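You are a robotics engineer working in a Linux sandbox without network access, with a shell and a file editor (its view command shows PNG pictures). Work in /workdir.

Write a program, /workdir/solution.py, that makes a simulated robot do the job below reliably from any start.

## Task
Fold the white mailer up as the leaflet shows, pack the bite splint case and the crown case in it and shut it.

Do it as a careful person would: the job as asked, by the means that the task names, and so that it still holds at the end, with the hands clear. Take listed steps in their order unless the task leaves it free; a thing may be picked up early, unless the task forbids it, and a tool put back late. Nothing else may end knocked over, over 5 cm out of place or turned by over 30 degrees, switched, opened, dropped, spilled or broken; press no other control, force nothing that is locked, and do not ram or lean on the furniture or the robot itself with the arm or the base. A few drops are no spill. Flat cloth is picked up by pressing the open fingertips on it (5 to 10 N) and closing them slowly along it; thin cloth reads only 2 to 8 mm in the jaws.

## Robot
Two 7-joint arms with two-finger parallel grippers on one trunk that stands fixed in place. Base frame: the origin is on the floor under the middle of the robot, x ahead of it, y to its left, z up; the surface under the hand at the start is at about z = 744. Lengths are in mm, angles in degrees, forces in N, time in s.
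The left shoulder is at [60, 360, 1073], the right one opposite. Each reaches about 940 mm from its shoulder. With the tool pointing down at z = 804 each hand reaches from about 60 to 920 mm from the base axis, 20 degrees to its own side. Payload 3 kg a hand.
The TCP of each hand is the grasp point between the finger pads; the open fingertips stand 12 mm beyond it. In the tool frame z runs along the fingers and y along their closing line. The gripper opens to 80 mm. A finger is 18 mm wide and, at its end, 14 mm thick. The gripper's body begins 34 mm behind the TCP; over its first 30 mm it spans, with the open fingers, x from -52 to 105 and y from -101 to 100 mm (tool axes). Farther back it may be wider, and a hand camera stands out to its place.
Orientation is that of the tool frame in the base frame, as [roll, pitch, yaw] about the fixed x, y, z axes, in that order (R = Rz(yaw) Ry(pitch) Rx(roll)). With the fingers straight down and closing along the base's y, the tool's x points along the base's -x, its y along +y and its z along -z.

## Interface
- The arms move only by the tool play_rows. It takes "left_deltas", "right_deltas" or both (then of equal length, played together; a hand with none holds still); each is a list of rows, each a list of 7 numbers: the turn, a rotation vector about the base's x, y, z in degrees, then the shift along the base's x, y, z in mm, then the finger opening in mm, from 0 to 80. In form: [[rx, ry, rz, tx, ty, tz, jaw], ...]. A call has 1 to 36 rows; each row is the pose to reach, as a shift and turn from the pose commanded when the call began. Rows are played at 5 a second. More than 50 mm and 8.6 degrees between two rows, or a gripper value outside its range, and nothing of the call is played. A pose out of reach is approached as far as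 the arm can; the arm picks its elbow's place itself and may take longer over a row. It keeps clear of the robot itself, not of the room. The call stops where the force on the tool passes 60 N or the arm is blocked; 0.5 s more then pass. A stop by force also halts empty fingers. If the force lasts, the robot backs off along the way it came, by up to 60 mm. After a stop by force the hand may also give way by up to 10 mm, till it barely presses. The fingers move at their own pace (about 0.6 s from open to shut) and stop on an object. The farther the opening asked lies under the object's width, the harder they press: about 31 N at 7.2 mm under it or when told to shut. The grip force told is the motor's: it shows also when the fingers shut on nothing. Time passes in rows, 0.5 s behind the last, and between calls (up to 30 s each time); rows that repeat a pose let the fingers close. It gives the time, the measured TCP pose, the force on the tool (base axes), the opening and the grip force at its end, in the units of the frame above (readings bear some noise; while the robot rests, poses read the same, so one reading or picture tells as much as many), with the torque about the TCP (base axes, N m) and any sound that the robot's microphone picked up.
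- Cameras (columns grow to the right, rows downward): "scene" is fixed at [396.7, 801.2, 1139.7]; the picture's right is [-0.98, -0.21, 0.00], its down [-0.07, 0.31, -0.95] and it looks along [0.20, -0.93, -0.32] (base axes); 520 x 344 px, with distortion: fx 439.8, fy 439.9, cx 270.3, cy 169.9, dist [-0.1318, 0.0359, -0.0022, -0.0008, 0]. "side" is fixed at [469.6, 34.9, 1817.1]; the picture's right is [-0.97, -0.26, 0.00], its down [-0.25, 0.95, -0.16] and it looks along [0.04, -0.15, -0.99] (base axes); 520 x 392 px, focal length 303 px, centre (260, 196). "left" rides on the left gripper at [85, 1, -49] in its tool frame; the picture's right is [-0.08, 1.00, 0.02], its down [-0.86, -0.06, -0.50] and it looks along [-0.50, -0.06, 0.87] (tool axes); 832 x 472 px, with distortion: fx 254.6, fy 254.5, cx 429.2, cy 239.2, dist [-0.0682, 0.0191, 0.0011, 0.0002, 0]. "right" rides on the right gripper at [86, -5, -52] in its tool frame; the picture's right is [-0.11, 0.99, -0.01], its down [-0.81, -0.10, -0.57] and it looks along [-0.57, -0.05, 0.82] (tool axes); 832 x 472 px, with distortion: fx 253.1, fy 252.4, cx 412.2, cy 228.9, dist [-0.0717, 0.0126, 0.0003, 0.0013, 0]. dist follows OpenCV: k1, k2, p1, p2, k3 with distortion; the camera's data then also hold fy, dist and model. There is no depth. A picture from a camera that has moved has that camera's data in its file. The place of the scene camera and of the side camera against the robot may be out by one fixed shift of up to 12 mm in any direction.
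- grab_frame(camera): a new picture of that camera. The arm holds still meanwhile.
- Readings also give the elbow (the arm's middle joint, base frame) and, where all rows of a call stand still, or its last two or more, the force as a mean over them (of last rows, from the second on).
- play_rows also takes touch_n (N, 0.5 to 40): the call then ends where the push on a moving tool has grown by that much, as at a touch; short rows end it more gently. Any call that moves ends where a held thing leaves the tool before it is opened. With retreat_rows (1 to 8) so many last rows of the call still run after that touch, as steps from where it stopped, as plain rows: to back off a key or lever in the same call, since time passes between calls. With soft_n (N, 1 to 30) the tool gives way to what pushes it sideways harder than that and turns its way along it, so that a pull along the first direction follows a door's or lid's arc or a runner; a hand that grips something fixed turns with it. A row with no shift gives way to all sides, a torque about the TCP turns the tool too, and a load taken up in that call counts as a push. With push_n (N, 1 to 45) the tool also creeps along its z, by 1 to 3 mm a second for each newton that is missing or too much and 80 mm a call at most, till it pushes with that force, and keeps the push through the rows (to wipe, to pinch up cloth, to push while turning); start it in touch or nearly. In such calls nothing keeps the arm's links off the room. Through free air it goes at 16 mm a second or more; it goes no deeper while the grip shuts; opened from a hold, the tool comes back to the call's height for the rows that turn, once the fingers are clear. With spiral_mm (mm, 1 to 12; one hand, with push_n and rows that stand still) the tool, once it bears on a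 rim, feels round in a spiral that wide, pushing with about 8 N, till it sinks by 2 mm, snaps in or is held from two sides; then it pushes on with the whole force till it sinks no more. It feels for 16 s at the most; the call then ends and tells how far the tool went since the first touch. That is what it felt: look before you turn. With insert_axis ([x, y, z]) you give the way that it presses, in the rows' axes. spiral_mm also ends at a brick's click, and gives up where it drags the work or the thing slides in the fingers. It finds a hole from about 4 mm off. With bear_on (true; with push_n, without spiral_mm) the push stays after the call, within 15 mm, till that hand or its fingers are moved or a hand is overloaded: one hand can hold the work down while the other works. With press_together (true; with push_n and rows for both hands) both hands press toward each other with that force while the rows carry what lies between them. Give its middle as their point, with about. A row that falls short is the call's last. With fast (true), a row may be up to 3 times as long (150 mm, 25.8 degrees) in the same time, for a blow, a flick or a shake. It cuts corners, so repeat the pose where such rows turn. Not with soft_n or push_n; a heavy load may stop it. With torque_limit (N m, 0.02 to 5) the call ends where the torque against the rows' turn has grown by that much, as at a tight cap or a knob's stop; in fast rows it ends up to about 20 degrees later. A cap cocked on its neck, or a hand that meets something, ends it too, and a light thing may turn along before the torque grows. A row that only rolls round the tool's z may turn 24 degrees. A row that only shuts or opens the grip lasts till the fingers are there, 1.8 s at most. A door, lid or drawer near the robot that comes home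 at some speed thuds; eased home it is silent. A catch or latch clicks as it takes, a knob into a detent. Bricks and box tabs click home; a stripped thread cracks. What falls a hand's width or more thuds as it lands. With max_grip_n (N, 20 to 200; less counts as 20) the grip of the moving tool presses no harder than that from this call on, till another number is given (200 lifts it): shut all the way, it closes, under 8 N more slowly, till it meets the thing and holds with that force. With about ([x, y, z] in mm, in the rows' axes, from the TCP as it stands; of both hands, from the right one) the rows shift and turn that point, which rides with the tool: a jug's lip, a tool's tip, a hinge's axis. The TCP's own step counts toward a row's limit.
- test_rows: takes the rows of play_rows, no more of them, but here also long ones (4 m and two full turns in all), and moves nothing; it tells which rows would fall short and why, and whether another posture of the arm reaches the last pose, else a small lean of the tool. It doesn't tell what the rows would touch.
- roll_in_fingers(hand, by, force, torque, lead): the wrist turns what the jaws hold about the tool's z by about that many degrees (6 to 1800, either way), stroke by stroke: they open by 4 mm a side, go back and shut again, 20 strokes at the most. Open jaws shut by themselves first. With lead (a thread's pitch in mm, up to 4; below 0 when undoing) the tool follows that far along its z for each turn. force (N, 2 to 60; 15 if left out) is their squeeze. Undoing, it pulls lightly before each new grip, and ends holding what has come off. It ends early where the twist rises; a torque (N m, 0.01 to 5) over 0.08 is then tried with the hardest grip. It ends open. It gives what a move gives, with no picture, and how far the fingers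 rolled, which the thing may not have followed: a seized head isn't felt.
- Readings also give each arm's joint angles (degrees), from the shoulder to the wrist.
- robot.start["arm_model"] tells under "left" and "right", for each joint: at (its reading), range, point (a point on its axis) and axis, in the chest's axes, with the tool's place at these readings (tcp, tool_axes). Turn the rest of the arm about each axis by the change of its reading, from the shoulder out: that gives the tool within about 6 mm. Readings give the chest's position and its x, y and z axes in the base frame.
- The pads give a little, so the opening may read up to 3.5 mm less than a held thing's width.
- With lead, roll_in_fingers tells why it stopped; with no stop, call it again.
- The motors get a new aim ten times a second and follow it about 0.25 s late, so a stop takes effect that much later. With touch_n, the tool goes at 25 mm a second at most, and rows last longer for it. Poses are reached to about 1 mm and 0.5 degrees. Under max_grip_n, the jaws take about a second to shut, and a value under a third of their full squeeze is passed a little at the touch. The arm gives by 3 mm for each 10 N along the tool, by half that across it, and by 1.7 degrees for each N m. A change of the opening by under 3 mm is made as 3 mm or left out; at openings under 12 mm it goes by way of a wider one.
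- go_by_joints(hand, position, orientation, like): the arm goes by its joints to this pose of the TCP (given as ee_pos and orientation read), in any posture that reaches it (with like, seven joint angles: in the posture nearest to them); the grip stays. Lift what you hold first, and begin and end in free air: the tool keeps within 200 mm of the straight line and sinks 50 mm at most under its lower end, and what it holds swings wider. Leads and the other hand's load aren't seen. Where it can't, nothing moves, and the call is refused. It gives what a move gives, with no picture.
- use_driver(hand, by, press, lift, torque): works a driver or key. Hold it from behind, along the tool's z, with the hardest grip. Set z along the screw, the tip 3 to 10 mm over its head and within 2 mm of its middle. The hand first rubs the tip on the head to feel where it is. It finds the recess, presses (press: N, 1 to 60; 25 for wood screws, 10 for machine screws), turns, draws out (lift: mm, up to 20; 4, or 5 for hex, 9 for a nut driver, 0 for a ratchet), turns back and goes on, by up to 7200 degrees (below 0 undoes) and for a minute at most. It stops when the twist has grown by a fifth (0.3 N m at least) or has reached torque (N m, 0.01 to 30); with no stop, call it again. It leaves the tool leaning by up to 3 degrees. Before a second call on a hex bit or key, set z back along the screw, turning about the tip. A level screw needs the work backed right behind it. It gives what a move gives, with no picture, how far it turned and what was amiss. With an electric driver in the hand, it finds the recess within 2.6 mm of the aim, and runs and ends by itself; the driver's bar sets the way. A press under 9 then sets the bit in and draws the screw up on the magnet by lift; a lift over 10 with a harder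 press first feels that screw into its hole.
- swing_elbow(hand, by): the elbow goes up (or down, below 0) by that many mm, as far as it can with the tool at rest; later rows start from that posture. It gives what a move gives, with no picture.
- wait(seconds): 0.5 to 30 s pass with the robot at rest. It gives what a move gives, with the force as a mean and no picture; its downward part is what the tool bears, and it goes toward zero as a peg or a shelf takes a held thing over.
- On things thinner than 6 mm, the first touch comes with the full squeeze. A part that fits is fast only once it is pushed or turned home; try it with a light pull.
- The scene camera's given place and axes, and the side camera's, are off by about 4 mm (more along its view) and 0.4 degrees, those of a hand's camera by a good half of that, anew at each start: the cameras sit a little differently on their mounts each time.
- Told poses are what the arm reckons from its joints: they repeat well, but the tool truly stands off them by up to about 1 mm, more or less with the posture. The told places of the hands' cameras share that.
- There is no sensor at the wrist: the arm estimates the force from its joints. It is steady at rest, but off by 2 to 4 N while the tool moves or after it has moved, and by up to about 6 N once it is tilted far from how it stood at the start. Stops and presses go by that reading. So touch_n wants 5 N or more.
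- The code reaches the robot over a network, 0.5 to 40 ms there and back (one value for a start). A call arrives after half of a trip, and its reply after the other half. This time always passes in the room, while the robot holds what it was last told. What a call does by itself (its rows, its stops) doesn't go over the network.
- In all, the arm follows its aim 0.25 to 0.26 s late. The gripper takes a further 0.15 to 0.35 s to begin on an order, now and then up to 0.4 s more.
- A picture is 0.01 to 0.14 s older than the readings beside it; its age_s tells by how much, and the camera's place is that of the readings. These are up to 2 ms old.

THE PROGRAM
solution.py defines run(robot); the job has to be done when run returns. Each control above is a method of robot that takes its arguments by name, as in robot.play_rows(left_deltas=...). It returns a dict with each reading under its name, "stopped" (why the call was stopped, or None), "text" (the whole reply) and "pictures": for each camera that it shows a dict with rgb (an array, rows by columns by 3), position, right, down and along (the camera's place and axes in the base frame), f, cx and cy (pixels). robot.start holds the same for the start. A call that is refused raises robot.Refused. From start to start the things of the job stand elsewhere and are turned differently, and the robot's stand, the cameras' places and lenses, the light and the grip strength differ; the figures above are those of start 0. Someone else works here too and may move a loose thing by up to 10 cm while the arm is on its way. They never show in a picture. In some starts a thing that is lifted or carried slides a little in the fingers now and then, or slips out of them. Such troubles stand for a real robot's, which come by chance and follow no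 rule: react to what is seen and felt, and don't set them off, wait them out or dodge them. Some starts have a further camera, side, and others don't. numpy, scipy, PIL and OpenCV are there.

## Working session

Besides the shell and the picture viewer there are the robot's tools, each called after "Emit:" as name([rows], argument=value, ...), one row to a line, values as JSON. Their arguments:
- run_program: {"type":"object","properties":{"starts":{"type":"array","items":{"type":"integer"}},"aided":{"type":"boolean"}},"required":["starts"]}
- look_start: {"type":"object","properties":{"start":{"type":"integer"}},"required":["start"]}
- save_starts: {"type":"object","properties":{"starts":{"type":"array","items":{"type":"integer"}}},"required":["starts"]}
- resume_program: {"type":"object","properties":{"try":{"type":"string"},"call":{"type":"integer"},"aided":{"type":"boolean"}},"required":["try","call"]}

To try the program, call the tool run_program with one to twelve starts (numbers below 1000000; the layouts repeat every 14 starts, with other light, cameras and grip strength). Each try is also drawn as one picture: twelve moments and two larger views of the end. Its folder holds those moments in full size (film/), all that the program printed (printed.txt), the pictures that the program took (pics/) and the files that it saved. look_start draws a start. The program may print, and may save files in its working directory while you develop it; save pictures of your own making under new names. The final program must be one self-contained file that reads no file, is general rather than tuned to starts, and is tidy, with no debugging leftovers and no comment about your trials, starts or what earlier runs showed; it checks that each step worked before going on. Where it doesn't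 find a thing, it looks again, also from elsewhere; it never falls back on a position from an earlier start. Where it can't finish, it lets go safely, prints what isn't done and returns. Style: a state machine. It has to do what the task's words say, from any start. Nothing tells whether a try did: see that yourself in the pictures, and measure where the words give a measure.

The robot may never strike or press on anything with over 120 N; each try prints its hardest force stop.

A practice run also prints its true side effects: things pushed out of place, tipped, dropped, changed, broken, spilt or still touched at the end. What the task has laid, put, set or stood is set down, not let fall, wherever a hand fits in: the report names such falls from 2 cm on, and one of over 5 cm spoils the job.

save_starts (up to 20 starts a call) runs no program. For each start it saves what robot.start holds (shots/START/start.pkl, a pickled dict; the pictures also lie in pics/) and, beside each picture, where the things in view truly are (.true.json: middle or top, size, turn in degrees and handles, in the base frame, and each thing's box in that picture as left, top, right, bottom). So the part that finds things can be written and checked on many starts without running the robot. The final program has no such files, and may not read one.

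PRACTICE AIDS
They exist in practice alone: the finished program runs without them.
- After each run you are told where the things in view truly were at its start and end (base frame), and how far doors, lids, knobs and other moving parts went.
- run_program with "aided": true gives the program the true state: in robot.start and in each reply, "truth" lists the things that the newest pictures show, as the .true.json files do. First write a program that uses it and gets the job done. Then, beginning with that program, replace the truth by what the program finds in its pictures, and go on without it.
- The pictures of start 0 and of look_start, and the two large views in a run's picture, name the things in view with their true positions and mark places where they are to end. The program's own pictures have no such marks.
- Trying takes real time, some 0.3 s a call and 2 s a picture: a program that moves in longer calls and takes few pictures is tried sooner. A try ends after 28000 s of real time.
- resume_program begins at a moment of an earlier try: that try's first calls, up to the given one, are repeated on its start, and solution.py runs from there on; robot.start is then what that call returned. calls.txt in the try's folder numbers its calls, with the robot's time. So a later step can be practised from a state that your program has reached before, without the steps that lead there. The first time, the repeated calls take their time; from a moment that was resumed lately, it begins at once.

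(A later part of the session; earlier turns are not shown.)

Emit:
run_program(starts=[1,6,7,8], aided=true)

```text
start 1: the program ran to its end; ended at 1079 s after 472 calls; force stops 1, the hardest at 60 N; side effects: none; picture: runs/055_start1/film.png
truly, at the start (base frame, mm): white mailer middle [748.0, 207.0, 740.0], turned 61.0 degrees; bite splint case middle [794.0, -170.0, 750.0], turned -13.0 degrees; white mailer inside top [745.0, 209.0, 742.0], turned 61.0 degrees; crown case middle [567.0, 441.0, 748.0], turned -112.0 degrees; white mailer tuck flap middle [524.0, 333.0, 740.0], turned to -0.0 degrees (shut 90.0, open 0.0); white mailer left inner wall middle [655.0, 42.0, 740.0], turned to 0.0 degrees (shut 90.0, open 0.0); white mailer right lid wing middle [645.0, 380.0, 740.0], turned to 0.0 degrees (shut 90.0, open 0.0); white mailer left wall top middle [672.0, 72.0, 740.0], turned to 0.0 degrees (shut 90.0, open 0.0); white mailer lid middle [596.0, 292.0, 740.0], turned to -0.0 degrees (shut 90.0, open 0.0); white mailer left outer wall middle [689.0, 102.0, 740.0], turned to -0.0 degrees (shut 90.0, open 0.0); white mailer left front ear middle [770.0, 68.0, 740.0], turned to -0.0 degrees (shut 90.0, open 0.0); white mailer left lid wing middle [547.0, 205.0, 740.0], turned to 0.0 degrees (shut 90.0, open 0.0); white mailer left back ear middle [619.0, 153.0, 740.0], turned to 0.0 degrees (shut 90.0, open 0.0); white mailer right back ear middle [727.0, 345.0, 740.0], turned to 0.0 degrees (shut 90.0, open 0.0); white mailer back wall middle [671.0, 250.0, 740.0], turned to -0.0 degrees (shut 90.0, open 0.0)
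truly, at the end (base frame, mm): white mailer middle [580.0, -3.0, 740.0], turned -99.0 degrees; bite splint case middle [572.0, -39.0, 753.0], turned -10.0 degrees; white mailer inside top [584.0, -4.0, 742.0], turned -99.0 degrees; crown case middle [583.0, 25.0, 751.0], turned -99.0 degrees; white mailer right wall top middle [567.0, -88.0, 803.0], turned to 93.5 degrees (shut 90.0, open 0.0); white mailer left wall top middle [593.0, 81.0, 803.0], turned to 91.1 degrees (shut 90.0, open 0.0); white mailer right front ear middle [536.0, -83.0, 771.0], turned to 89.5 degrees (shut 90.0, open 0.0); white mailer left front ear middle [562.0, 86.0, 771.0], turned to 89.5 degrees (shut 90.0, open 0.0); white mailer right lid wing middle [571.0, -78.0, 779.0], turned to 95.6 degrees (shut 90.0, open 0.0); white mailer right outer wall middle [567.0, -91.0, 772.0], turned to 89.6 degrees (shut 90.0, open 0.0); white mailer left lid wing middle [594.0, 70.0, 779.0], turned to 95.5 degrees (shut 90.0, open 0.0); white mailer left outer wall middle [594.0, 84.0, 772.0], turned to 89.6 degrees (shut 90.0, open 0.0); white mailer right inner wall middle [568.0, -84.0, 772.0], turned to 85.9 degrees (shut 90.0, open 0.0); white mailer left inner wall middle [593.0, 77.0, 772.0], turned to 88.3 degrees (shut 90.0, open 0.0); white mailer right back ear middle [598.0, -92.0, 771.0], turned to 89.5 degrees (shut 90.0, open 0.0); white mailer left back ear middle [625.0, 76.0, 771.0], turned to 89.5 degrees (shut 90.0, open 0.0)
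truly, parts that move: white mailer tuck flap turns from 90 (shut) to 0 (open) degrees: -0 at the start, -0 to 113.5 on the way, 88.1 at the end; white mailer left inner wall turns from 90 (shut) to 0 (open) degrees: 0 at the start, 0 to 138.3 on the way, 88.3 at the end; white mailer right lid wing turns from 90 (shut) to 0 (open) degrees: 0 at the start, 0 to 161.1 on the way, 95.6 at the end; white mailer left wall top turns from 90 (shut) to 0 (open) degrees: 0 at the start, -0.4 to 92.4 on the way, 91.1 at the end; white mailer lid turns from 90 (shut) to 0 (open) degrees: -0 at the start, -2.8 to 91.5 on the way, 91.5 at the end; white mailer left outer wall turns from 90 (shut) to 0 (open) degrees: -0 at the start, -0.6 to 90.5 on the way, 89.6 at the end; white mailer left front ear turns from 90 (shut) to 0 (open) degrees: -0 at the start, -0 to 159.6 on the way, 89.5 at the end; white mailer left lid wing turns from 90 (shut) to 0 (open) degrees: 0 at the start, 0 to 161 on the way, 95.5 at the end

start 6: the program ran to its end; ended at 1143 s after 538 calls; force stops 0; side effects: none; picture: runs/055_start6/film.png
truly, at the start (base frame, mm): white mailer middle [555.0, -98.0, 736.0], turned -128.0 degrees; bite splint case middle [805.0, 145.0, 745.0], turned 122.0 degrees; white mailer inside top [559.0, -101.0, 738.0], turned -128.0 degrees; crown case middle [419.0, -453.0, 744.0], turned -146.0 degrees; white mailer right inner wall middle [439.0, -247.0, 736.0], turned to 0.0 degrees (shut 90.0, open 0.0); white mailer right wall top middle [460.0, -220.0, 736.0], turned to 0.0 degrees (shut 90.0, open 0.0); white mailer right back ear middle [556.0, -238.0, 736.0], turned to 0.0 degrees (shut 90.0, open 0.0); white mailer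 right outer wall middle [481.0, -192.0, 736.0], turned to -0.0 degrees (shut 90.0, open 0.0); white mailer right lid wing middle [631.0, -285.0, 736.0], turned to 0.0 degrees (shut 90.0, open 0.0); white mailer right front ear middle [419.0, -131.0, 736.0], turned to -0.0 degrees (shut 90.0, open 0.0); white mailer back wall middle [625.0, -153.0, 736.0], turned to -0.0 degrees (shut 90.0, open 0.0); white mailer lid middle [693.0, -206.0, 736.0], turned to -0.0 degrees (shut 90.0, open 0.0); white mailer front wall middle [487.0, -44.0, 736.0], turned to 0.0 degrees (shut 90.0, open 0.0); white mailer tuck flap middle [758.0, -257.0, 736.0], turned to -0.0 degrees (shut 90.0, open 0.0); white mailer left back ear middle [692.0, -65.0, 736.0], turned to 0.0 degrees (shut 90.0, open 0.0); white mailer left lid wing middle [755.0, -127.0, 736.0], turned to 0.0 degrees (shut 90.0, open 0.0)
truly, at the end (base frame, mm): white mailer middle [574.0, -38.0, 736.0], turned -100.0 degrees; bite splint case middle [581.0, -4.0, 748.0], turned 171.0 degrees; white mailer inside top [578.0, -38.0, 738.0], turned -100.0 degrees; crown case middle [569.0, -65.0, 747.0], turned -99.0 degrees; white mailer left lid wing middle [584.0, 37.0, 812.0], turned to 95.1 degrees (shut 90.0, open 0.0); white mailer right lid wing middle [559.0, -111.0, 812.0], turned to 95.4 degrees (shut 90.0, open 0.0); white mailer left wall top middle [588.0, 46.0, 799.0], turned to 88.9 degrees (shut 90.0, open 0.0); white mailer right wall top middle [560.0, -122.0, 799.0], turned to 89.0 degrees (shut 90.0, open 0.0); white mailer tuck flap middle [515.0, -28.0, 854.0], turned to 53.9 degrees (shut 90.0, open 0.0); white mailer right front ear middle [529.0, -116.0, 766.0], turned to 89.5 degrees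 (shut 90.0, open 0.0); white mailer left front ear middle [558.0, 51.0, 766.0], turned to 89.5 degrees (shut 90.0, open 0.0); white mailer left outer wall middle [589.0, 50.0, 768.0], turned to 89.6 degrees (shut 90.0, open 0.0); white mailer right outer wall middle [559.0, -125.0, 768.0], turned to 89.6 degrees (shut 90.0, open 0.0); white mailer lid middle [585.0, -39.0, 831.0], turned to 53.6 degrees (shut 90.0, open 0.0); white mailer left inner wall middle [588.0, 43.0, 768.0], turned to 90.4 degrees (shut 90.0, open 0.0); white mailer right inner wall middle [561.0, -118.0, 768.0], turned to 90.4 degrees (shut 90.0, open 0.0)
truly, parts that move: white mailer right inner wall turns from 90 (shut) to 0 (open) degrees: 0 at the start, 0 to 135.6 on the way, 90.4 at the end; white mailer right wall top turns from 90 (shut) to 0 (open) degrees: 0 at the start, 0 to 90.9 on the way, 89 at the end; white mailer right back ear turns from 90 (shut) to 0 (open) degrees: 0 at the start, 0 to 158.8 on the way, 89.5 at the end; white mailer right outer wall turns from 90 (shut) to 0 (open) degrees: -0 at the start, -0 to 90.5 on the way, 89.6 at the end; white mailer right lid wing turns from 90 (shut) to 0 (open) degrees: 0 at the start, -0.6 to 160.9 on the way, 95.4 at the end; white mailer right front ear turns from 90 (shut) to 0 (open) degrees: -0 at the start, -0 to 159 on the way, 89.5 at the end; white mailer back wall turns from 90 (shut) to 0 (open) degrees: -0 at the start, -0 to 90.9 on the way, 90.8 at the end; white mailer lid turns from 90 (shut) to 0 (open) degrees: -0 at the start, -5.5 to 86.7 on the way, 53.6 at the end

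start 7: the program ran to its end; ended at 1022 s after 453 calls; force stops 0; side effects: none; picture: runs/055_start7/film.png
truly, at the start (base frame, mm): white mailer middle [638.0, 131.0, 732.0], turned -154.0 degrees; bite splint case middle [610.0, -256.0, 740.0], turned -21.0 degrees; white mailer inside top [640.0, 127.0, 733.0], turned -154.0 degrees; crown case middle [468.0, 307.0, 739.0], turned 71.0 degrees; white mailer right lid wing middle [626.0, -70.0, 732.0], turned to 0.0 degrees (shut 90.0, open 0.0); white mailer right back ear middle [578.0, 4.0, 732.0], turned to 0.0 degrees (shut 90.0, open 0.0); white mailer front wall middle [599.0, 209.0, 732.0], turned to 0.0 degrees (shut 90.0, open 0.0); white mailer left front ear middle [698.0, 257.0, 732.0], turned to -0.0 degrees (shut 90.0, open 0.0); white mailer lid middle [715.0, -25.0, 732.0], turned to -0.0 degrees (shut 90.0, open 0.0); white mailer tuck flap middle [752.0, -100.0, 732.0], turned to -0.0 degrees (shut 90.0, open 0.0); white mailer back wall middle [677.0, 52.0, 732.0], turned to -0.0 degrees (shut 90.0, open 0.0); white mailer right wall top middle [499.0, 62.0, 732.0], turned to -0.0 degrees (shut 90.0, open 0.0); white mailer right inner wall middle [468.0, 47.0, 732.0], turned to 0.0 degrees (shut 90.0, open 0.0); white mailer right outer wall middle [530.0, 78.0, 732.0], turned to -0.0 degrees (shut 90.0, open 0.0); white mailer right front ear middle [501.0, 160.0, 732.0], turned to -0.0 degrees (shut 90.0, open 0.0); white mailer left outer wall middle [745.0, 184.0, 732.0], turned to -0.0 degrees (shut 90.0, open 0.0)
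truly, at the end (base frame, mm): white mailer middle [572.0, -5.0, 732.0], turned -89.0 degrees; bite splint case middle [570.0, -40.0, 743.0], turned 1.0 degrees; white mailer inside top [576.0, -5.0, 733.0], turned -89.0 degrees; crown case middle [569.0, 20.0, 742.0], turned 90.0 degrees; white mailer left wall top middle [571.0, 81.0, 795.0], turned to 87.2 degrees (shut 90.0, open 0.0); white mailer right wall top middle [572.0, -90.0, 795.0], turned to 86.0 degrees (shut 90.0, open 0.0); white mailer left front ear middle [539.0, 80.0, 762.0], turned to 89.5 degrees (shut 90.0, open 0.0); white mailer right front ear middle [541.0, -90.0, 762.0], turned to 89.5 degrees (shut 90.0, open 0.0); white mailer left outer wall middle [571.0, 84.0, 764.0], turned to 89.6 degrees (shut 90.0, open 0.0); white mailer left lid wing middle [572.0, 70.0, 769.0], turned to 95.6 degrees (shut 90.0, open 0.0); white mailer right outer wall middle [573.0, -93.0, 764.0], turned to 89.6 degrees (shut 90.0, open 0.0); white mailer right lid wing middle [573.0, -80.0, 769.0], turned to 95.0 degrees (shut 90.0, open 0.0); white mailer left inner wall middle [571.0, 77.0, 764.0], turned to 92.2 degrees (shut 90.0, open 0.0); white mailer right inner wall middle [572.0, -86.0, 764.0], turned to 93.3 degrees (shut 90.0, open 0.0); white mailer left back ear middle [601.0, 81.0, 762.0], turned to 89.5 degrees (shut 90.0, open 0.0); white mailer right back ear middle [603.0, -89.0, 762.0], turned to 89.5 degrees (shut 90.0, open 0.0)
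truly, parts that move: white mailer right lid wing turns from 90 (shut) to 0 (open) degrees: 0 at the start, 0 to 160 on the way, 95 at the end; white mailer right back ear turns from 90 (shut) to 0 (open) degrees: 0 at the start, 0 to 159.7 on the way, 89.5 at the end; white mailer front wall turns from 90 (shut) to 0 (open) degrees: 0 at the start, -0.1 to 92.4 on the way, 89.4 at the end; white mailer left front ear turns from 90 (shut) to 0 (open) degrees: -0 at the start, -0 to 159.4 on the way, 89.5 at the end; white mailer lid turns from 90 (shut) to 0 (open) degrees: -0 at the start, -1.7 to 91.5 on the way, 91.3 at the end; white mailer tuck flap turns from 90 (shut) to 0 (open) degrees: -0 at the start, -0 to 114.2 on the way, 88.2 at the end; white mailer back wall turns from 90 (shut) to 0 (open) degrees: -0 at the start, -0 to 91 on the way, 91 at the end; white mailer right wall top turns from 90 (shut) to 0 (open) degrees: -0 at the start, -0 to 89.6 on the way, 86 at the end

start 8: the program ran to its end; ended at 130 s after 83 calls; force stops 0; side effects: none; picture: runs/055_start8/film.png
truly, at the start (base frame, mm): white mailer middle [643.0, -117.0, 741.0], turned 159.0 degrees; bite splint case middle [570.0, 128.0, 749.0], turned 145.0 degrees; white mailer inside top [642.0, -121.0, 742.0], turned 159.0 degrees; crown case middle [468.0, -472.0, 748.0], turned -74.0 degrees; white mailer tuck flap middle [551.0, -357.0, 741.0], turned to -0.0 degrees (shut 90.0, open 0.0); white mailer lid middle [581.0, -280.0, 741.0], turned to -0.0 degrees (shut 90.0, open 0.0); white mailer left lid wing middle [674.0, -316.0, 741.0], turned to 0.0 degrees (shut 90.0, open 0.0); white mailer right lid wing middle [487.0, -244.0, 741.0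], turned to 0.0 degrees (shut 90.0, open 0.0); white mailer back wall middle [612.0, -199.0, 741.0], turned to -0.0 degrees (shut 90.0, open 0.0); white mailer left back ear middle [715.0, -238.0, 741.0], turned to 0.0 degrees (shut 90.0, open 0.0); white mailer right back ear middle [510.0, -158.0, 741.0], turned to 0.0 degrees (shut 90.0, open 0.0); white mailer right front ear middle [572.0, 3.0, 741.0], turned to -0.0 degrees (shut 90.0, open 0.0); white mailer front wall middle [675.0, -35.0, 741.0], turned to 0.0 degrees (shut 90.0, open 0.0); white mailer right outer wall middle [531.0, -74.0, 741.0], turned to -0.0 degrees (shut 90.0, open 0.0); white mailer right wall top middle [499.0, -61.0, 741.0], turned to -0.0 degrees (shut 90.0, open 0.0); white mailer left front ear middle [777.0, -76.0, 741.0], turned to -0.0 degrees (shut 90.0, open 0.0)
truly, at the end (base frame, mm): white mailer middle [600.0, -64.0, 741.0], turned -162.0 degrees; bite splint case middle [442.0, -306.0, 749.0], turned 144.0 degrees; white mailer inside top [601.0, -67.0, 742.0], turned -162.0 degrees; crown case middle [468.0, -472.0, 748.0], turned -74.0 degrees; white mailer right lid wing middle [560.0, -261.0, 741.0], turned to 0.0 degrees (shut 90.0, open 0.0); white mailer right back ear middle [523.0, -181.0, 741.0], turned to 0.1 degrees (shut 90.0, open 0.0); white mailer right inner wall middle [421.0, -123.0, 741.0], turned to 0.0 degrees (shut 90.0, open 0.0); white mailer right wall top middle [453.0, -113.0, 741.0], turned to 0.0 degrees (shut 90.0, open 0.0); white mailer right outer wall middle [486.0, -102.0, 741.0], turned to 0.0 degrees (shut 90.0, open 0.0); white mailer lid middle [655.0, -229.0, 741.0], turned to 0.0 degrees (shut 90.0, open 0.0); white mailer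 tuck flap middle [682.0, -308.0, 741.0], turned to 0.0 degrees (shut 90.0, open 0.0); white mailer back wall middle [628.0, -147.0, 741.0], turned to -0.0 degrees (shut 90.0, open 0.0); white mailer right front ear middle [468.0, -16.0, 741.0], turned to 0.0 degrees (shut 90.0, open 0.0); white mailer left lid wing middle [751.0, -198.0, 741.0], turned to 0.0 degrees (shut 90.0, open 0.0); white mailer front wall middle [572.0, 20.0, 741.0], turned to 0.0 degrees (shut 90.0, open 0.0); white mailer left back ear middle [732.0, -111.0, 741.0], turned to 0.6 degrees (shut 90.0, open 0.0)
truly, parts that move: white mailer tuck flap turns from 90 (shut) to 0 (open) degrees: -0 at the start, -0 to -0 on the way, 0 at the end; white mailer lid turns from 90 (shut) to 0 (open) degrees: -0 at the start, -0 to -0 on the way, 0 at the end; white mailer left lid wing turns from 90 (shut) to 0 (open) degrees: 0 at the start, 0 to 0 on the way, 0 at the end; white mailer right lid wing turns from 90 (shut) to 0 (open) degrees: 0 at the start, 0 to 0 on the way, 0 at the end; white mailer back wall turns from 90 (shut) to 0 (open) degrees: -0 at the start, -0 to -0 on the way, -0 at the end; white mailer left back ear turns from 90 (shut) to 0 (open) degrees: 0 at the start, 0 to 0.6 on the way, 0.6 at the end; white mailer right back ear turns from 90 (shut) to 0 (open) degrees: 0 at the start, 0 to 0.1 on the way, 0.1 at the end; white mailer right front ear turns from 90 (shut) to 0 (open) degrees: -0 at the start, -0 to 0.1 on the way, 0 at the end
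```

```bash
cd /workdir && ./lg 4
```

```text
#### 055_start8
 [sv 0] [sv 20] [sv 36]
  NOTE 56 park:856 left hand out of reach, row 3 (row 3: the arm would meet the other arm; short by 30.0 mm and 0.0 degrees)
arrange: the left arm does not get there
  NOTE 59 withdraw:799 left hand out of reach, row 1 (row 1: the arm would meet the other arm; short by 7.0 mm and 0.0 degrees)
while lifting the left hand clear: the left arm does not get there [sv 59]
  NOTE 60 overviews:739 left hand out of reach, row 1 (row 1: the arm would meet the other arm; short by 30.0 mm and 2.0 degrees)
  NOTE 60 overviews:739 right hand out of reach, row 1 (row 1: the arm would meet the other arm; short by 25.0 mm and 0.0 degrees)
  NOTE 60 overviews:739 row 1 (left hand): the arm was blocked (arm near the other arm)
  NOTE 61 overviews:739 left hand out of reach, row 1 (row 1: the arm would meet the other arm; short by 30.0 mm and 2.0 degrees)
  NOTE 61 overviews:739 right hand out of reach, row 1 (row 1: the arm would meet the other arm; short by 25.0 mm and 0.0 degrees)
  NOTE 61 overviews:739 row 1 (left hand): the arm was blocked (arm near the other arm)
  NOTE 62 overviews:739 left hand out of reach, row 1 (row 1: the arm would meet the other arm; short by 30.0 mm and 2.0 degrees)
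  NOTE 62 overviews:739 right hand out of reach, row 1 (row 1: the arm would meet the other arm; short by 25.0 mm and 0.0 degrees)
  NOTE 62 overviews:739 row 1 (left hand): the arm was blocked (arm near the other arm)
survey: row 1 (left hand): the arm was blocked (arm near the other arm)
  NOTE 65 withdraw:799 left hand out of reach, row 1 (row 1: the arm would meet the other arm; short by 8.0 mm and 0.0 degrees)
while lifting the left hand clear: the left arm does not get there [sv 65]
  NOTE 66 overviews:739 left hand out of reach, row 1 (row 1: the arm would meet the other arm; short by 30.0 mm and 2.0 degrees)
  NOTE 66 overviews:739 right hand out of reach, row 1 (row 1: the arm would meet the other arm; short by 25.0 mm and 0.0 degrees)
  NOTE 66 overviews:739 row 1 (left hand): the arm was blocked (arm near the other arm)
  NOTE 67 overviews:739 left hand out of reach, row 1 (row 1: the arm would meet the other arm; short by 30.0 mm and 2.0 degrees)
  NOTE 67 overviews:739 right hand out of reach, row 1 (row 1: the arm would meet the other arm; short by 25.0 mm and 0.0 degrees)
  NOTE 67 overviews:739 row 1 (left hand): the arm was blocked (arm near the other arm)
  NOTE 68 overviews:739 left hand out of reach, row 1 (row 1: the arm would meet the other arm; short by 30.0 mm and 2.0 degrees)
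  NOTE 68 overviews:739 right hand out of reach, row 1 (row 1: the arm would meet the other arm; short by 25.0 mm and 0.0 degrees)
  NOTE 68 overviews:739 row 1 (left hand): the arm was blocked (arm near the other arm)
survey: row 1 (left hand): the arm was blocked (arm near the other arm)
  NOTE 71 withdraw:799 left hand out of reach, row 1 (row 1: the arm would meet the other arm; short by 8.0 mm and 0.0 degrees)
while lifting the left hand clear: the left arm does not get there [sv 71]
  NOTE 72 overviews:739 left hand out of reach, row 1 (row 1: the arm would meet the other arm; short by 30.0 mm and 2.0 degrees)
  NOTE 72 overviews:739 right hand out of reach, row 1 (row 1: the arm would meet the other arm; short by 25.0 mm and 0.0 degrees)
  NOTE 72 overviews:739 row 1 (left hand): the arm was blocked (arm near the other arm)
  NOTE 73 overviews:739 left hand out of reach, row 1 (row 1: the arm would meet the other arm; short by 30.0 mm and 2.0 degrees)
  NOTE 73 overviews:739 right hand out of reach, row 1 (row 1: the arm would meet the other arm; short by 25.0 mm and 0.0 degrees)
  NOTE 73 overviews:739 row 1 (left hand): the arm was blocked (arm near the other arm)
  NOTE 74 overviews:739 left hand out of reach, row 1 (row 1: the arm would meet the other arm; short by 30.0 mm and 2.0 degrees)
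  NOTE 74 overviews:739 right hand out of reach, row 1 (row 1: the arm would meet the other arm; short by 25.0 mm and 0.0 degrees)
  NOTE 74 overviews:739 row 1 (left hand): the arm was blocked (arm near the other arm)
survey: row 1 (left hand): the arm was blocked (arm near the other arm)
  NOTE 77 withdraw:799 left hand out of reach, row 1 (row 1: the arm would meet the other arm; short by 7.0 mm and 0.0 degrees)
while lifting the left hand clear: the left arm does not get there [sv 77]
  NOTE 78 overviews:739 left hand out of reach, row 1 (row 1: the arm would meet the other arm; short by 30.0 mm and 2.0 degrees)
  NOTE 78 overviews:739 right hand out of reach, row 1 (row 1: the arm would meet the other arm; short by 25.0 mm and 0.0 degrees)
  NOTE 78 overviews:739 row 1 (left hand): the arm was blocked (arm near the other arm)
  NOTE 79 overviews:739 left hand out of reach, row 1 (row 1: the arm would meet the other arm; short by 30.0 mm and 2.0 degrees)
  NOTE 79 overviews:739 right hand out of reach, row 1 (row 1: the arm would meet the other arm; short by 25.0 mm and 0.0 degrees)
  NOTE 79 overviews:739 row 1 (left hand): the arm was blocked (arm near the other arm)
  NOTE 80 overviews:739 left hand out of reach, row 1 (row 1: the arm would meet the other arm; short by 30.0 mm and 2.0 degrees)
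  NOTE 80 overviews:739 right hand out of reach, row 1 (row 1: the arm would meet the other arm; short by 25.0 mm and 0.0 degrees)
  NOTE 80 overviews:739 row 1 (left hand): the arm was blocked (arm near the other arm)
survey: row 1 (left hand): the arm was blocked (arm near the other arm)
  NOTE 83 withdraw:799 left hand out of reach, row 1 (row 1: the arm would meet the other arm; short by 8.0 mm and 0.0 degrees)
while lifting the left hand clear: the left arm does not get there
Not done: the step 'survey' and all that follows it. The mailer is not packed and shut.
END t130  bite  227,180,9 y36 crown 255,346,8 y-2
#### 055_start7
 [sv 0] [sv 20] [sv 36] [cal 42] [ears 64] .12 .13 .14 .15 .16 [FW 139] .13 .7 .13 [BW 175] .9
  look 192 moved 2.3,3.5 -1.1 L 610 @-1.4,-3.0,-0.4 y0.2 F=54 B=15 .6/lid=-2 [R1 209] .6 cc256 .5 [R2 265] .14 .7 cc298 .6 [pack 307] .16
  case bite  err 4.9,6.1 y-5 1.9,-7.3 [pack 330] .16 [pack 351] .17
  case bite  err 5.0,-7.5 y2 -2.9,-5.1 [wing 354] .15 [wing 374] .15 [wing 394] .16 [tuck 397] .16 [shut 421] .16/tuck=47 .6/tuck=47 [inspect 446] .15/lid=91
END t1022 Lw=96 Rw=95 Lt=87 Li=92 Rt=86 Ri=93 bite  34,-3,12 y0 crown -26,-3,11 y-1
#### 055_start1
 [sv 0] [sv 20] [sv 37] [sv 53] [cal 59] [ears 83] .10 .11 .12 .13 .14 [FW 158] .14 .8
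  look 194 moved 9.3,17.5 -10.2 L 1290 @-0.3,0.3,-0.9 y-0.0 F=53 [BW 194] .8 .3/B=15 .3/B=24 .6/B=85 [R1 240] .6/B=85 HL256 cc272 .6/B=86 [R2 281] .13 .6/B=86 cc317
  NOTE 317 press_tabs_home:1174 row 1 (left hand): limit at 60 N
  look 326 moved -4.6,1.7 0.1 L 700 @4.0,0.2,-0.9 y0.2 Rt=93 Ri=86 [pack 328] .18 [pack 351] .18 [pack 372] .18 [wing 375] .15 [wing 395] .15 [wing 415] .16 [tuck 418] .17 [shut 442] .17/tuck=48 .7/tuck=48 [inspect 465] .18/lid=92
END t1078 Lw=96 Rw=96 Rt=94 Ri=86 bite  36,-3,14 y-1 crown -29,-1,12 y-0
#### 055_start6
 [sv 0] [sv 20] [sv 36] [cal 42] [ears 62] .13 .14 .15 .16 .18 [FW 139] .15 .7 .15 [BW 175] .11 .5/B=14 .5/B=24 .7/lid=-6 [R1 221] .6 cc250 .6 [R2 259] .15 .7 HL283 cc296 .6 [pack 305] .17
  case crown None [pack 334] .18 [pack 357] .17 [wing 360] .15 [wing 380] .16 [wing 400] .17 [tuck 403] .18 [shut 427] .19/tuck=47 .8/tuck=47
shut: the tuck flap does not go in [shut 455] .15/lid=20/tuck=62 .8/lid=20/tuck=62 [inspect 478] .13/lid=54/tuck=54
  shape lid open [3119, 1929, 483] lid=54 tuck=54 Lw=95 Rw=95
inspect: the lid has sprung open [inspect 493] .11/lid=54/tuck=54
  shape lid open [3218, 2030, 585] lid=54 tuck=54 Lw=95 Rw=95
inspect: the lid has sprung open [inspect 508] .11/lid=54/tuck=54
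  shape lid open [3218, 1973, 595] lid=54 tuck=54 Lw=95 Rw=95
inspect: the lid has sprung open [inspect 523] .11/lid=54/tuck=54
  shape lid open [3242, 1955, 580] lid=54 tuck=54 Lw=95 Rw=95
inspect: the lid has sprung open
Not done: the step 'inspect' and all that follows it. The mailer is not packed and shut.
END t1143 lid=54 tuck=54 Lw=95 Rw=95 bite  -35,2,13 y1 crown 27,1,12 y1
```

```bash
cd /workdir && cat p/a_head.py p/d_plan.py p/e_arms.py
```

```text
"""Fold the white mailer, pack the bite splint case and the crown case in it, and shut it.

A state machine (class Job) works through the leaflet's steps with both hands. The hand
cameras find the mailer and the cases anew before each step and check the step afterwards.
Card springs back, so a flap that has to stay up by itself is bent well past its place and
held there until the crease has set.

Units are mm, degrees, N and s. The mailer's frame has its origin on the table under the
middle of the floor panel, y toward the lid and z up.
"""
from collections import Counter, namedtuple
from contextlib import suppress
from itertools import product

import cv2
import numpy as np
from scipy import ndimage
from scipy.optimize import least_squares
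from scipy.spatial import ConvexHull
from scipy.spatial.transform import Rotation

HANDS = ("left", "right")
OTHER = {"left": "right", "right": "left"}
SIDE = {"left": -1, "right": 1}  # sign of the mailer's x on that hand's side
CASES = ("bite splint case", "crown case")
X, Y, Z = np.eye(3)


class Trouble(Exception):
    """A step did not go as planned."""


# ---------------------------------------------------------------- geometry

def cos_sin(degrees):
    return np.cos(np.radians(degrees)), np.sin(np.radians(degrees))


def wrap(degrees, period=360):
    return (degrees + period / 2) % period - period / 2


def bearing(vector):
    return np.degrees(np.arctan2(vector[1], vector[0]))


def unit(vectors):
    return vectors / np.maximum(np.linalg.norm(vectors, axis=-1, keepdims=True), 1e-9)


def turn(axis, degrees):
    return Rotation.from_rotvec(np.multiply(axis, degrees), degrees=True).as_matrix()


def grid(xs, ys, z):
    """Points of a level grid, as an array of len(xs) by len(ys) by 3."""
    return np.stack(np.meshgrid(xs, ys, [float(z)], indexing="ij"), axis=-1)[:, :, 0]


def outside_by(points, outline):
    """How far each point lies outside the convex hull of outline, seen from above."""
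    sides = ConvexHull(np.asarray(outline)[:, :2]).equations
    return (np.asarray(points)[..., :2] @ sides[:, :2].T + sides[:, 2]).max(axis=-1)


# ---------------------------------------------------------------- making room on the table

SHOULDERS = {"left": np.array([60, 360, 0]), "right": np.array([60, -360, 0])}
REACH = 785  # level distance from the shoulder, with the fingers straight down at the table
WORK_X, WORK_YAW = 590, -90  # the blank is folded here, with its front wall toward the robot
PULL = 40  # the mailer is drawn this much nearer once its front wall is up
PIVOT = np.array([0, 50, 0])  # the blank needs the least room when it turns about this point
NOTCH = np.array([136, 57, 0])  # the inside corner between an ear and a side flap


def stretch(hand, points):
    return np.linalg.norm((points - SHOULDERS[hand])[..., :2], axis=-1)


def nearer_hand(point):
    return min(HANDS, key=lambda hand: stretch(hand, point))


def route(mailer, goal, turning_y):
    """The blank's poses on its way: it slides to where it has room, turns, and slides into place."""
    swing = wrap(goal.yaw - mailer.yaw)
    start, end = mailer.to_base(PIVOT), goal.to_base(PIVOT)
    stations = np.array([[start[0], start[1], 0], [end[0] - abs(swing) / 3, turning_y, 0],
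                         [end[0], turning_y, swing], [end[0], end[1], swing]])
    poses = [mailer]
    for a, b in zip(stations, stations[1:]):
        for x, y, angle in np.linspace(a, b, 1 + int(np.ceil(np.linalg.norm((b - a) * [1, 1, 3]) / 12)))[1:]:
            yaw = mailer.yaw + angle
            poses.append(Mailer([x, y, start[2]] - turn(Z, yaw) @ PIVOT, yaw))
    return poses


def arrived(poses):
    return np.abs(poses[-1].to_base(BLANK) - poses[0].to_base(BLANK)).max() < 14


def best_stroke(poses):
    """The blank is moved between two fingertips in opposite notches.

    Gives the right hand's notch that gets farthest along the poses, and how many of them it covers.
    """
    strokes = []
    for signs in product((1, -1), (1, -1), (0,)):
        notch = NOTCH * signs
        right, left = (np.array([pose.to_base(s * 1.12 * notch) for pose in poses]) for s in (1, -1))
        slack = np.min([REACH - stretch("right", right), REACH - stretch("left", left),
                        3 * (86 - np.abs(wrap(bearing((left - right).T) - 90)))], axis=0)
        count = int(np.cumprod(slack > 0).sum())
        strokes.append((count, slack[:max(count, 1)].min(), notch))
    count, _, notch = max(strokes, key=lambda stroke: stroke[:2])
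    return notch, count


def stroke_count(poses):
    count = best_stroke(poses)[1]
    if count == len(poses):
        return 1
    return 1 + stroke_count(poses[count - 1:]) if count > 1 else np.inf


def in_the_way(points, radius, poses):
    """Whether a thing of that radius at these points would meet the blank, the box or a hand."""
    goal = poses[-1]
    low_hands = goal.to_base([(x, y, 0) for x in (-345, 345) for y in (-PULL - 30, -PULL + 22)])
    blocked = (outside_by(points, low_hands) < radius)
    blocked |= np.linalg.norm((points - goal.to_base(-PULL * Y))[..., :2], axis=-1) < 270
    for pose in poses[::-2]:
        blocked |= outside_by(points, pose.to_base(BLANK)) < radius + (18 if pose is goal else 8)
    return blocked


def parking_places(cases, poses, table):
    """New places for the cases that are in the way or hard to reach; None if there are none."""
    places, others = {}, [case.place for case in cases.values()]
    for name, case in cases.items():
        hand, radius = nearer_hand(case.place), np.hypot(case.length, case.width) / 2 - 3
        if stretch(hand, case.place) < REACH and not in_the_way(case.place, radius, poses):
            continue
        spots = table.cells[::2, ::2].reshape(-1, 3)
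        spots = spots[(stretch(hand, spots) < REACH - 15) & (table.margin(spots) > radius + 12) & (table.room(spots) > 85)]
        spots = spots[~in_the_way(spots, radius + 10, poses)]
        for other in others:
            if other is not case.place:
                spots = spots[np.linalg.norm(spots - other, axis=1) > 130]
        if not len(spots):
            return None
        ease = np.minimum(table.margin(spots), radius + 50) - 0.3 * np.linalg.norm(spots - case.place, axis=1)
        places[name] = spots[ease.argmax()]
        others.append(places[name])
    return places


Plan = namedtuple("Plan", "cost poses parking")


def plan_layout(mailer, cases, table):
    """Where to fold the mailer, by which way it gets there, and which cases have to move first."""
    supported = [(s * x, y, 0) for s in (-1, 1) for x, y in ((80, -PULL - 50), (235, -PULL), (235, 0))]
    plans = []
    for x, y in product((0, 20, 40), range(-150, 151, 30)):
        goal = Mailer([WORK_X + x, y, mailer.origin[2]], WORK_YAW)
        overhang = max(0, 8 - table.margin(goal.to_base(supported)).min())
        for turning_y in np.linspace(y, mailer.to_base(PIVOT)[1], 3):
            poses = route(mailer, goal, turning_y)
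            rooms = [table.room(pose.to_base(BLANK)).min() for pose in poses]
            cost = 2 * x + abs(y) + 10 * overhang + 20 * (min(rooms[0], 16) - min(*rooms, 16))
            cost += 0.02 * abs(turning_y - y) + 50 * min(stroke_count(poses), 50) * (not arrived(poses))
            if all(cost < plan.cost for plan in plans):
                parking = parking_places(cases, poses, table)
                if parking is not None:
                    plans.append(Plan(cost + 20 * len(parking), poses, parking))
    if not plans:
        raise Trouble("there is no room on the table to fold the mailer")
    return min(plans, key=lambda plan: plan.cost)


# ---------------------------------------------------------------- moving

Waypoint = namedtuple("Waypoint", "place axes jaw", defaults=(None, None, None))  # None: as it is
STAY = Waypoint()
TIP = (0, 0, 12)  # between the fingertips, in the tool's frame
FINGERS_DOWN = np.array([[0, -1, 0], [-1, 0, 0], [0, 0, -1]])  # in the mailer's frame, camera at the front
ELBOW_UP = [10, -1.5, 2, 139, 0, 42.5, -33]


def poser(frame, hand):
    """A maker of waypoints in the mailer's frame. They are written for the right hand and mirrored for the left.

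    The tool's point goes to x, y, z. The hand spins about the vertical, then its wrist leans
    outward and tilts toward the lid.
    """
    s = SIDE[hand]

    def at(x, y, z, jaw=None, spin=0, lean=0, tilt=0, point=TIP):
        axes = frame.axes @ turn(X, -tilt) @ turn(Y, s * lean) @ turn(Z, s * spin) @ FINGERS_DOWN
        return Waypoint(frame.to_base([s * x, y, z]) - axes @ np.multiply(point, [1, s, 1]), axes, jaw)

    return at


class Arms:
    """Plays waypoints as rows and keeps track of what the arms were last told."""

    def __init__(self, robot):
        self.robot, self.reading, self.clicks = robot, robot.start, 0
        self.carrying, self.bearing = None, {}
        self.told = {hand: Waypoint(*self.pose(hand), np.clip(self.width(hand), 0, 80)) for hand in HANDS}

    def call(self, control, **arguments):
        try:
            reply = getattr(self.robot, control)(**arguments)
        except self.robot.Refused as refusal:
            raise Trouble(f"the robot refused: {refusal}") from refusal
        if "left_ee_pos" in reply:
            self.reading = reply
        self.clicks += str(reply.get("heard")).count("click")
        return reply

    def pose(self, hand):
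        return (np.array(self.reading[f"{hand}_ee_pos"], float),
                Rotation.from_euler("xyz", self.reading[f"{hand}_orientation"], degrees=True).as_matrix())

    def tip(self, hand):
        place, axes = self.pose(hand)
        return place + axes @ TIP

    def width(self, hand):
        return self.reading[f"{hand}_width"]

    def force(self, hand):
        return np.array(self.reading[f"{hand}_contact_force"], float)

    def take_over(self, hand, loaded=False):
        """Go on from the measured pose; a loaded arm was told to be farther in than it is."""
        place, axes = self.pose(hand)
        if loaded:
            place -= axes @ (self.force(hand) @ axes * [0.17, 0.17, 0.33])
        self.told[hand] = Waypoint(place, axes, self.told[hand].jaw)

    def rows(self, hand, waypoints, step, swing):
        """Split the way into rows. In long steps the jaws go at once, in short ones along with the hand."""
        rows, last = [], self.told[hand]
        for waypoint in waypoints:
            goal = Waypoint(*(old if new is None else new for old, new in zip(last, waypoint)))
            twist = Rotation.from_matrix(goal.axes @ last.axes.T).as_rotvec(degrees=True)
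            count = int(np.ceil(max(1, np.linalg.norm(goal.place - last.place) / step, np.linalg.norm(twist) / swing)))
            rows += [Waypoint(last.place + (goal.place - last.place) * part, turn(twist, part) @ last.axes,
                              goal.jaw if step > 8 else last.jaw + (goal.jaw - last.jaw) * part)
                     for part in np.arange(1, count + 1) / count]
            last = goal
        return rows

    def delta(self, hand, row):
        twist = Rotation.from_matrix(row.axes @ self.told[hand].axes.T).as_rotvec(degrees=True)
        return [float(value) for value in (*twist, *(row.place - self.told[hand].place), np.clip(row.jaw, 0, 80))]

    def move_together(self, ways, step=40, swing=8, patience=2, **options):
        """Move the hands along their waypoints. Tells whether a touch that was asked for ended it."""
        rows = {hand: self.rows(hand, waypoints, step, swing) for hand, waypoints in ways.items()}
        count, done = max(map(len, rows.values())), 0
        rows = {hand: way + way[-1:] * (count - len(way)) for hand, way in rows.items()}
        self.bearing = {hand: newtons for hand, newtons in self.bearing.items() if hand not in ways}
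        while done < count:
            deltas = {f"{hand}_deltas": [self.delta(hand, row) for row in way[done:done + 36]]
                      for hand, way in rows.items()}
            reply = self.call("play_rows", **deltas, **options)
            reason = reply["stopped"]
            if reason:
                self.recover(rows, reason)
                if "as was asked" in reason:
                    return True
                if not patience or self.carrying and "held thing left" in reason:
                    raise Trouble(reason)
                # A jolt, or card sliding out of a pinch, stops the arm too: go on with the remaining rows.
                done = min(done + int(reason.split("row ")[1].split()[0]) - 1, count - 1)
                rest = {hand: way[done:] for hand, way in rows.items()}
                return self.move_together(rest, patience=patience - 1, **options)
            done = min(done + 36, count)
            self.told.update({hand: way[done - 1] for hand, way in rows.items()})
            for hand, way in rows.items():
                if "push_n" in options:
                    self.take_over(hand, loaded=True)
                elif f"{hand} hand out of reach" in reply["text"]:
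                    self.take_over(hand)
                    if np.linalg.norm(self.told[hand].place - way[done - 1].place) > 6:
                        raise Trouble(f"the {hand} arm does not get there")
        return False

    def recover(self, hands, reason):
        """After a stop the arms stay where they are, and an overload has ended a lasting push."""
        for hand in hands:
            self.take_over(hand)
        if "passed its limit" in reason:
            for hand, newtons in self.bearing.items():
                self.take_over(hand)
                self.bear_on(hand, newtons)

    def move(self, hand, *waypoints, **options):
        return self.move_together({hand: waypoints}, **options)

    def shift(self, hand, by, **options):
        return self.move(hand, Waypoint(self.told[hand].place + by), **options)

    def jaws(self, hand, opening, **options):
        self.move(hand, Waypoint(jaw=opening), **options)

    def push(self, hand, newtons, rows=5, **options):
        self.move(hand, *[STAY] * rows, push_n=newtons, **options)

    def bear_on(self, hand, newtons):
        """Push, and go on pushing while the other hand works."""
        self.push(hand, newtons, bear_on=True)
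        self.bearing = {hand: newtons}

    def ease_off(self, hand, clear=8):
        """End a push by drawing back slowly."""
        place, axes = self.pose(hand)
        self.take_over(hand, loaded=True)
        self.move(hand, Waypoint(place - clear * axes[:, 2]), step=3)
        self.take_over(hand)

    def wait(self, seconds):
        self.call("wait", seconds=seconds)

    def raise_elbow(self, hand):
        """Undo the twist that the arm gathers over time; it would lead the elbow down or toward the other arm."""
        place, axes, _ = self.told[hand]
        if np.abs(np.subtract(self.reading[f"{hand}_joint angles"], ELBOW_UP)[[0, 2]]).max() > 25:
            with suppress(Trouble):
                self.call("go_by_joints", hand=hand, position=place.tolist(), like=ELBOW_UP,
                          orientation=Rotation.from_matrix(axes).as_euler("xyz", degrees=True).tolist())
            self.wait(0.5)
        self.take_over(hand)
```

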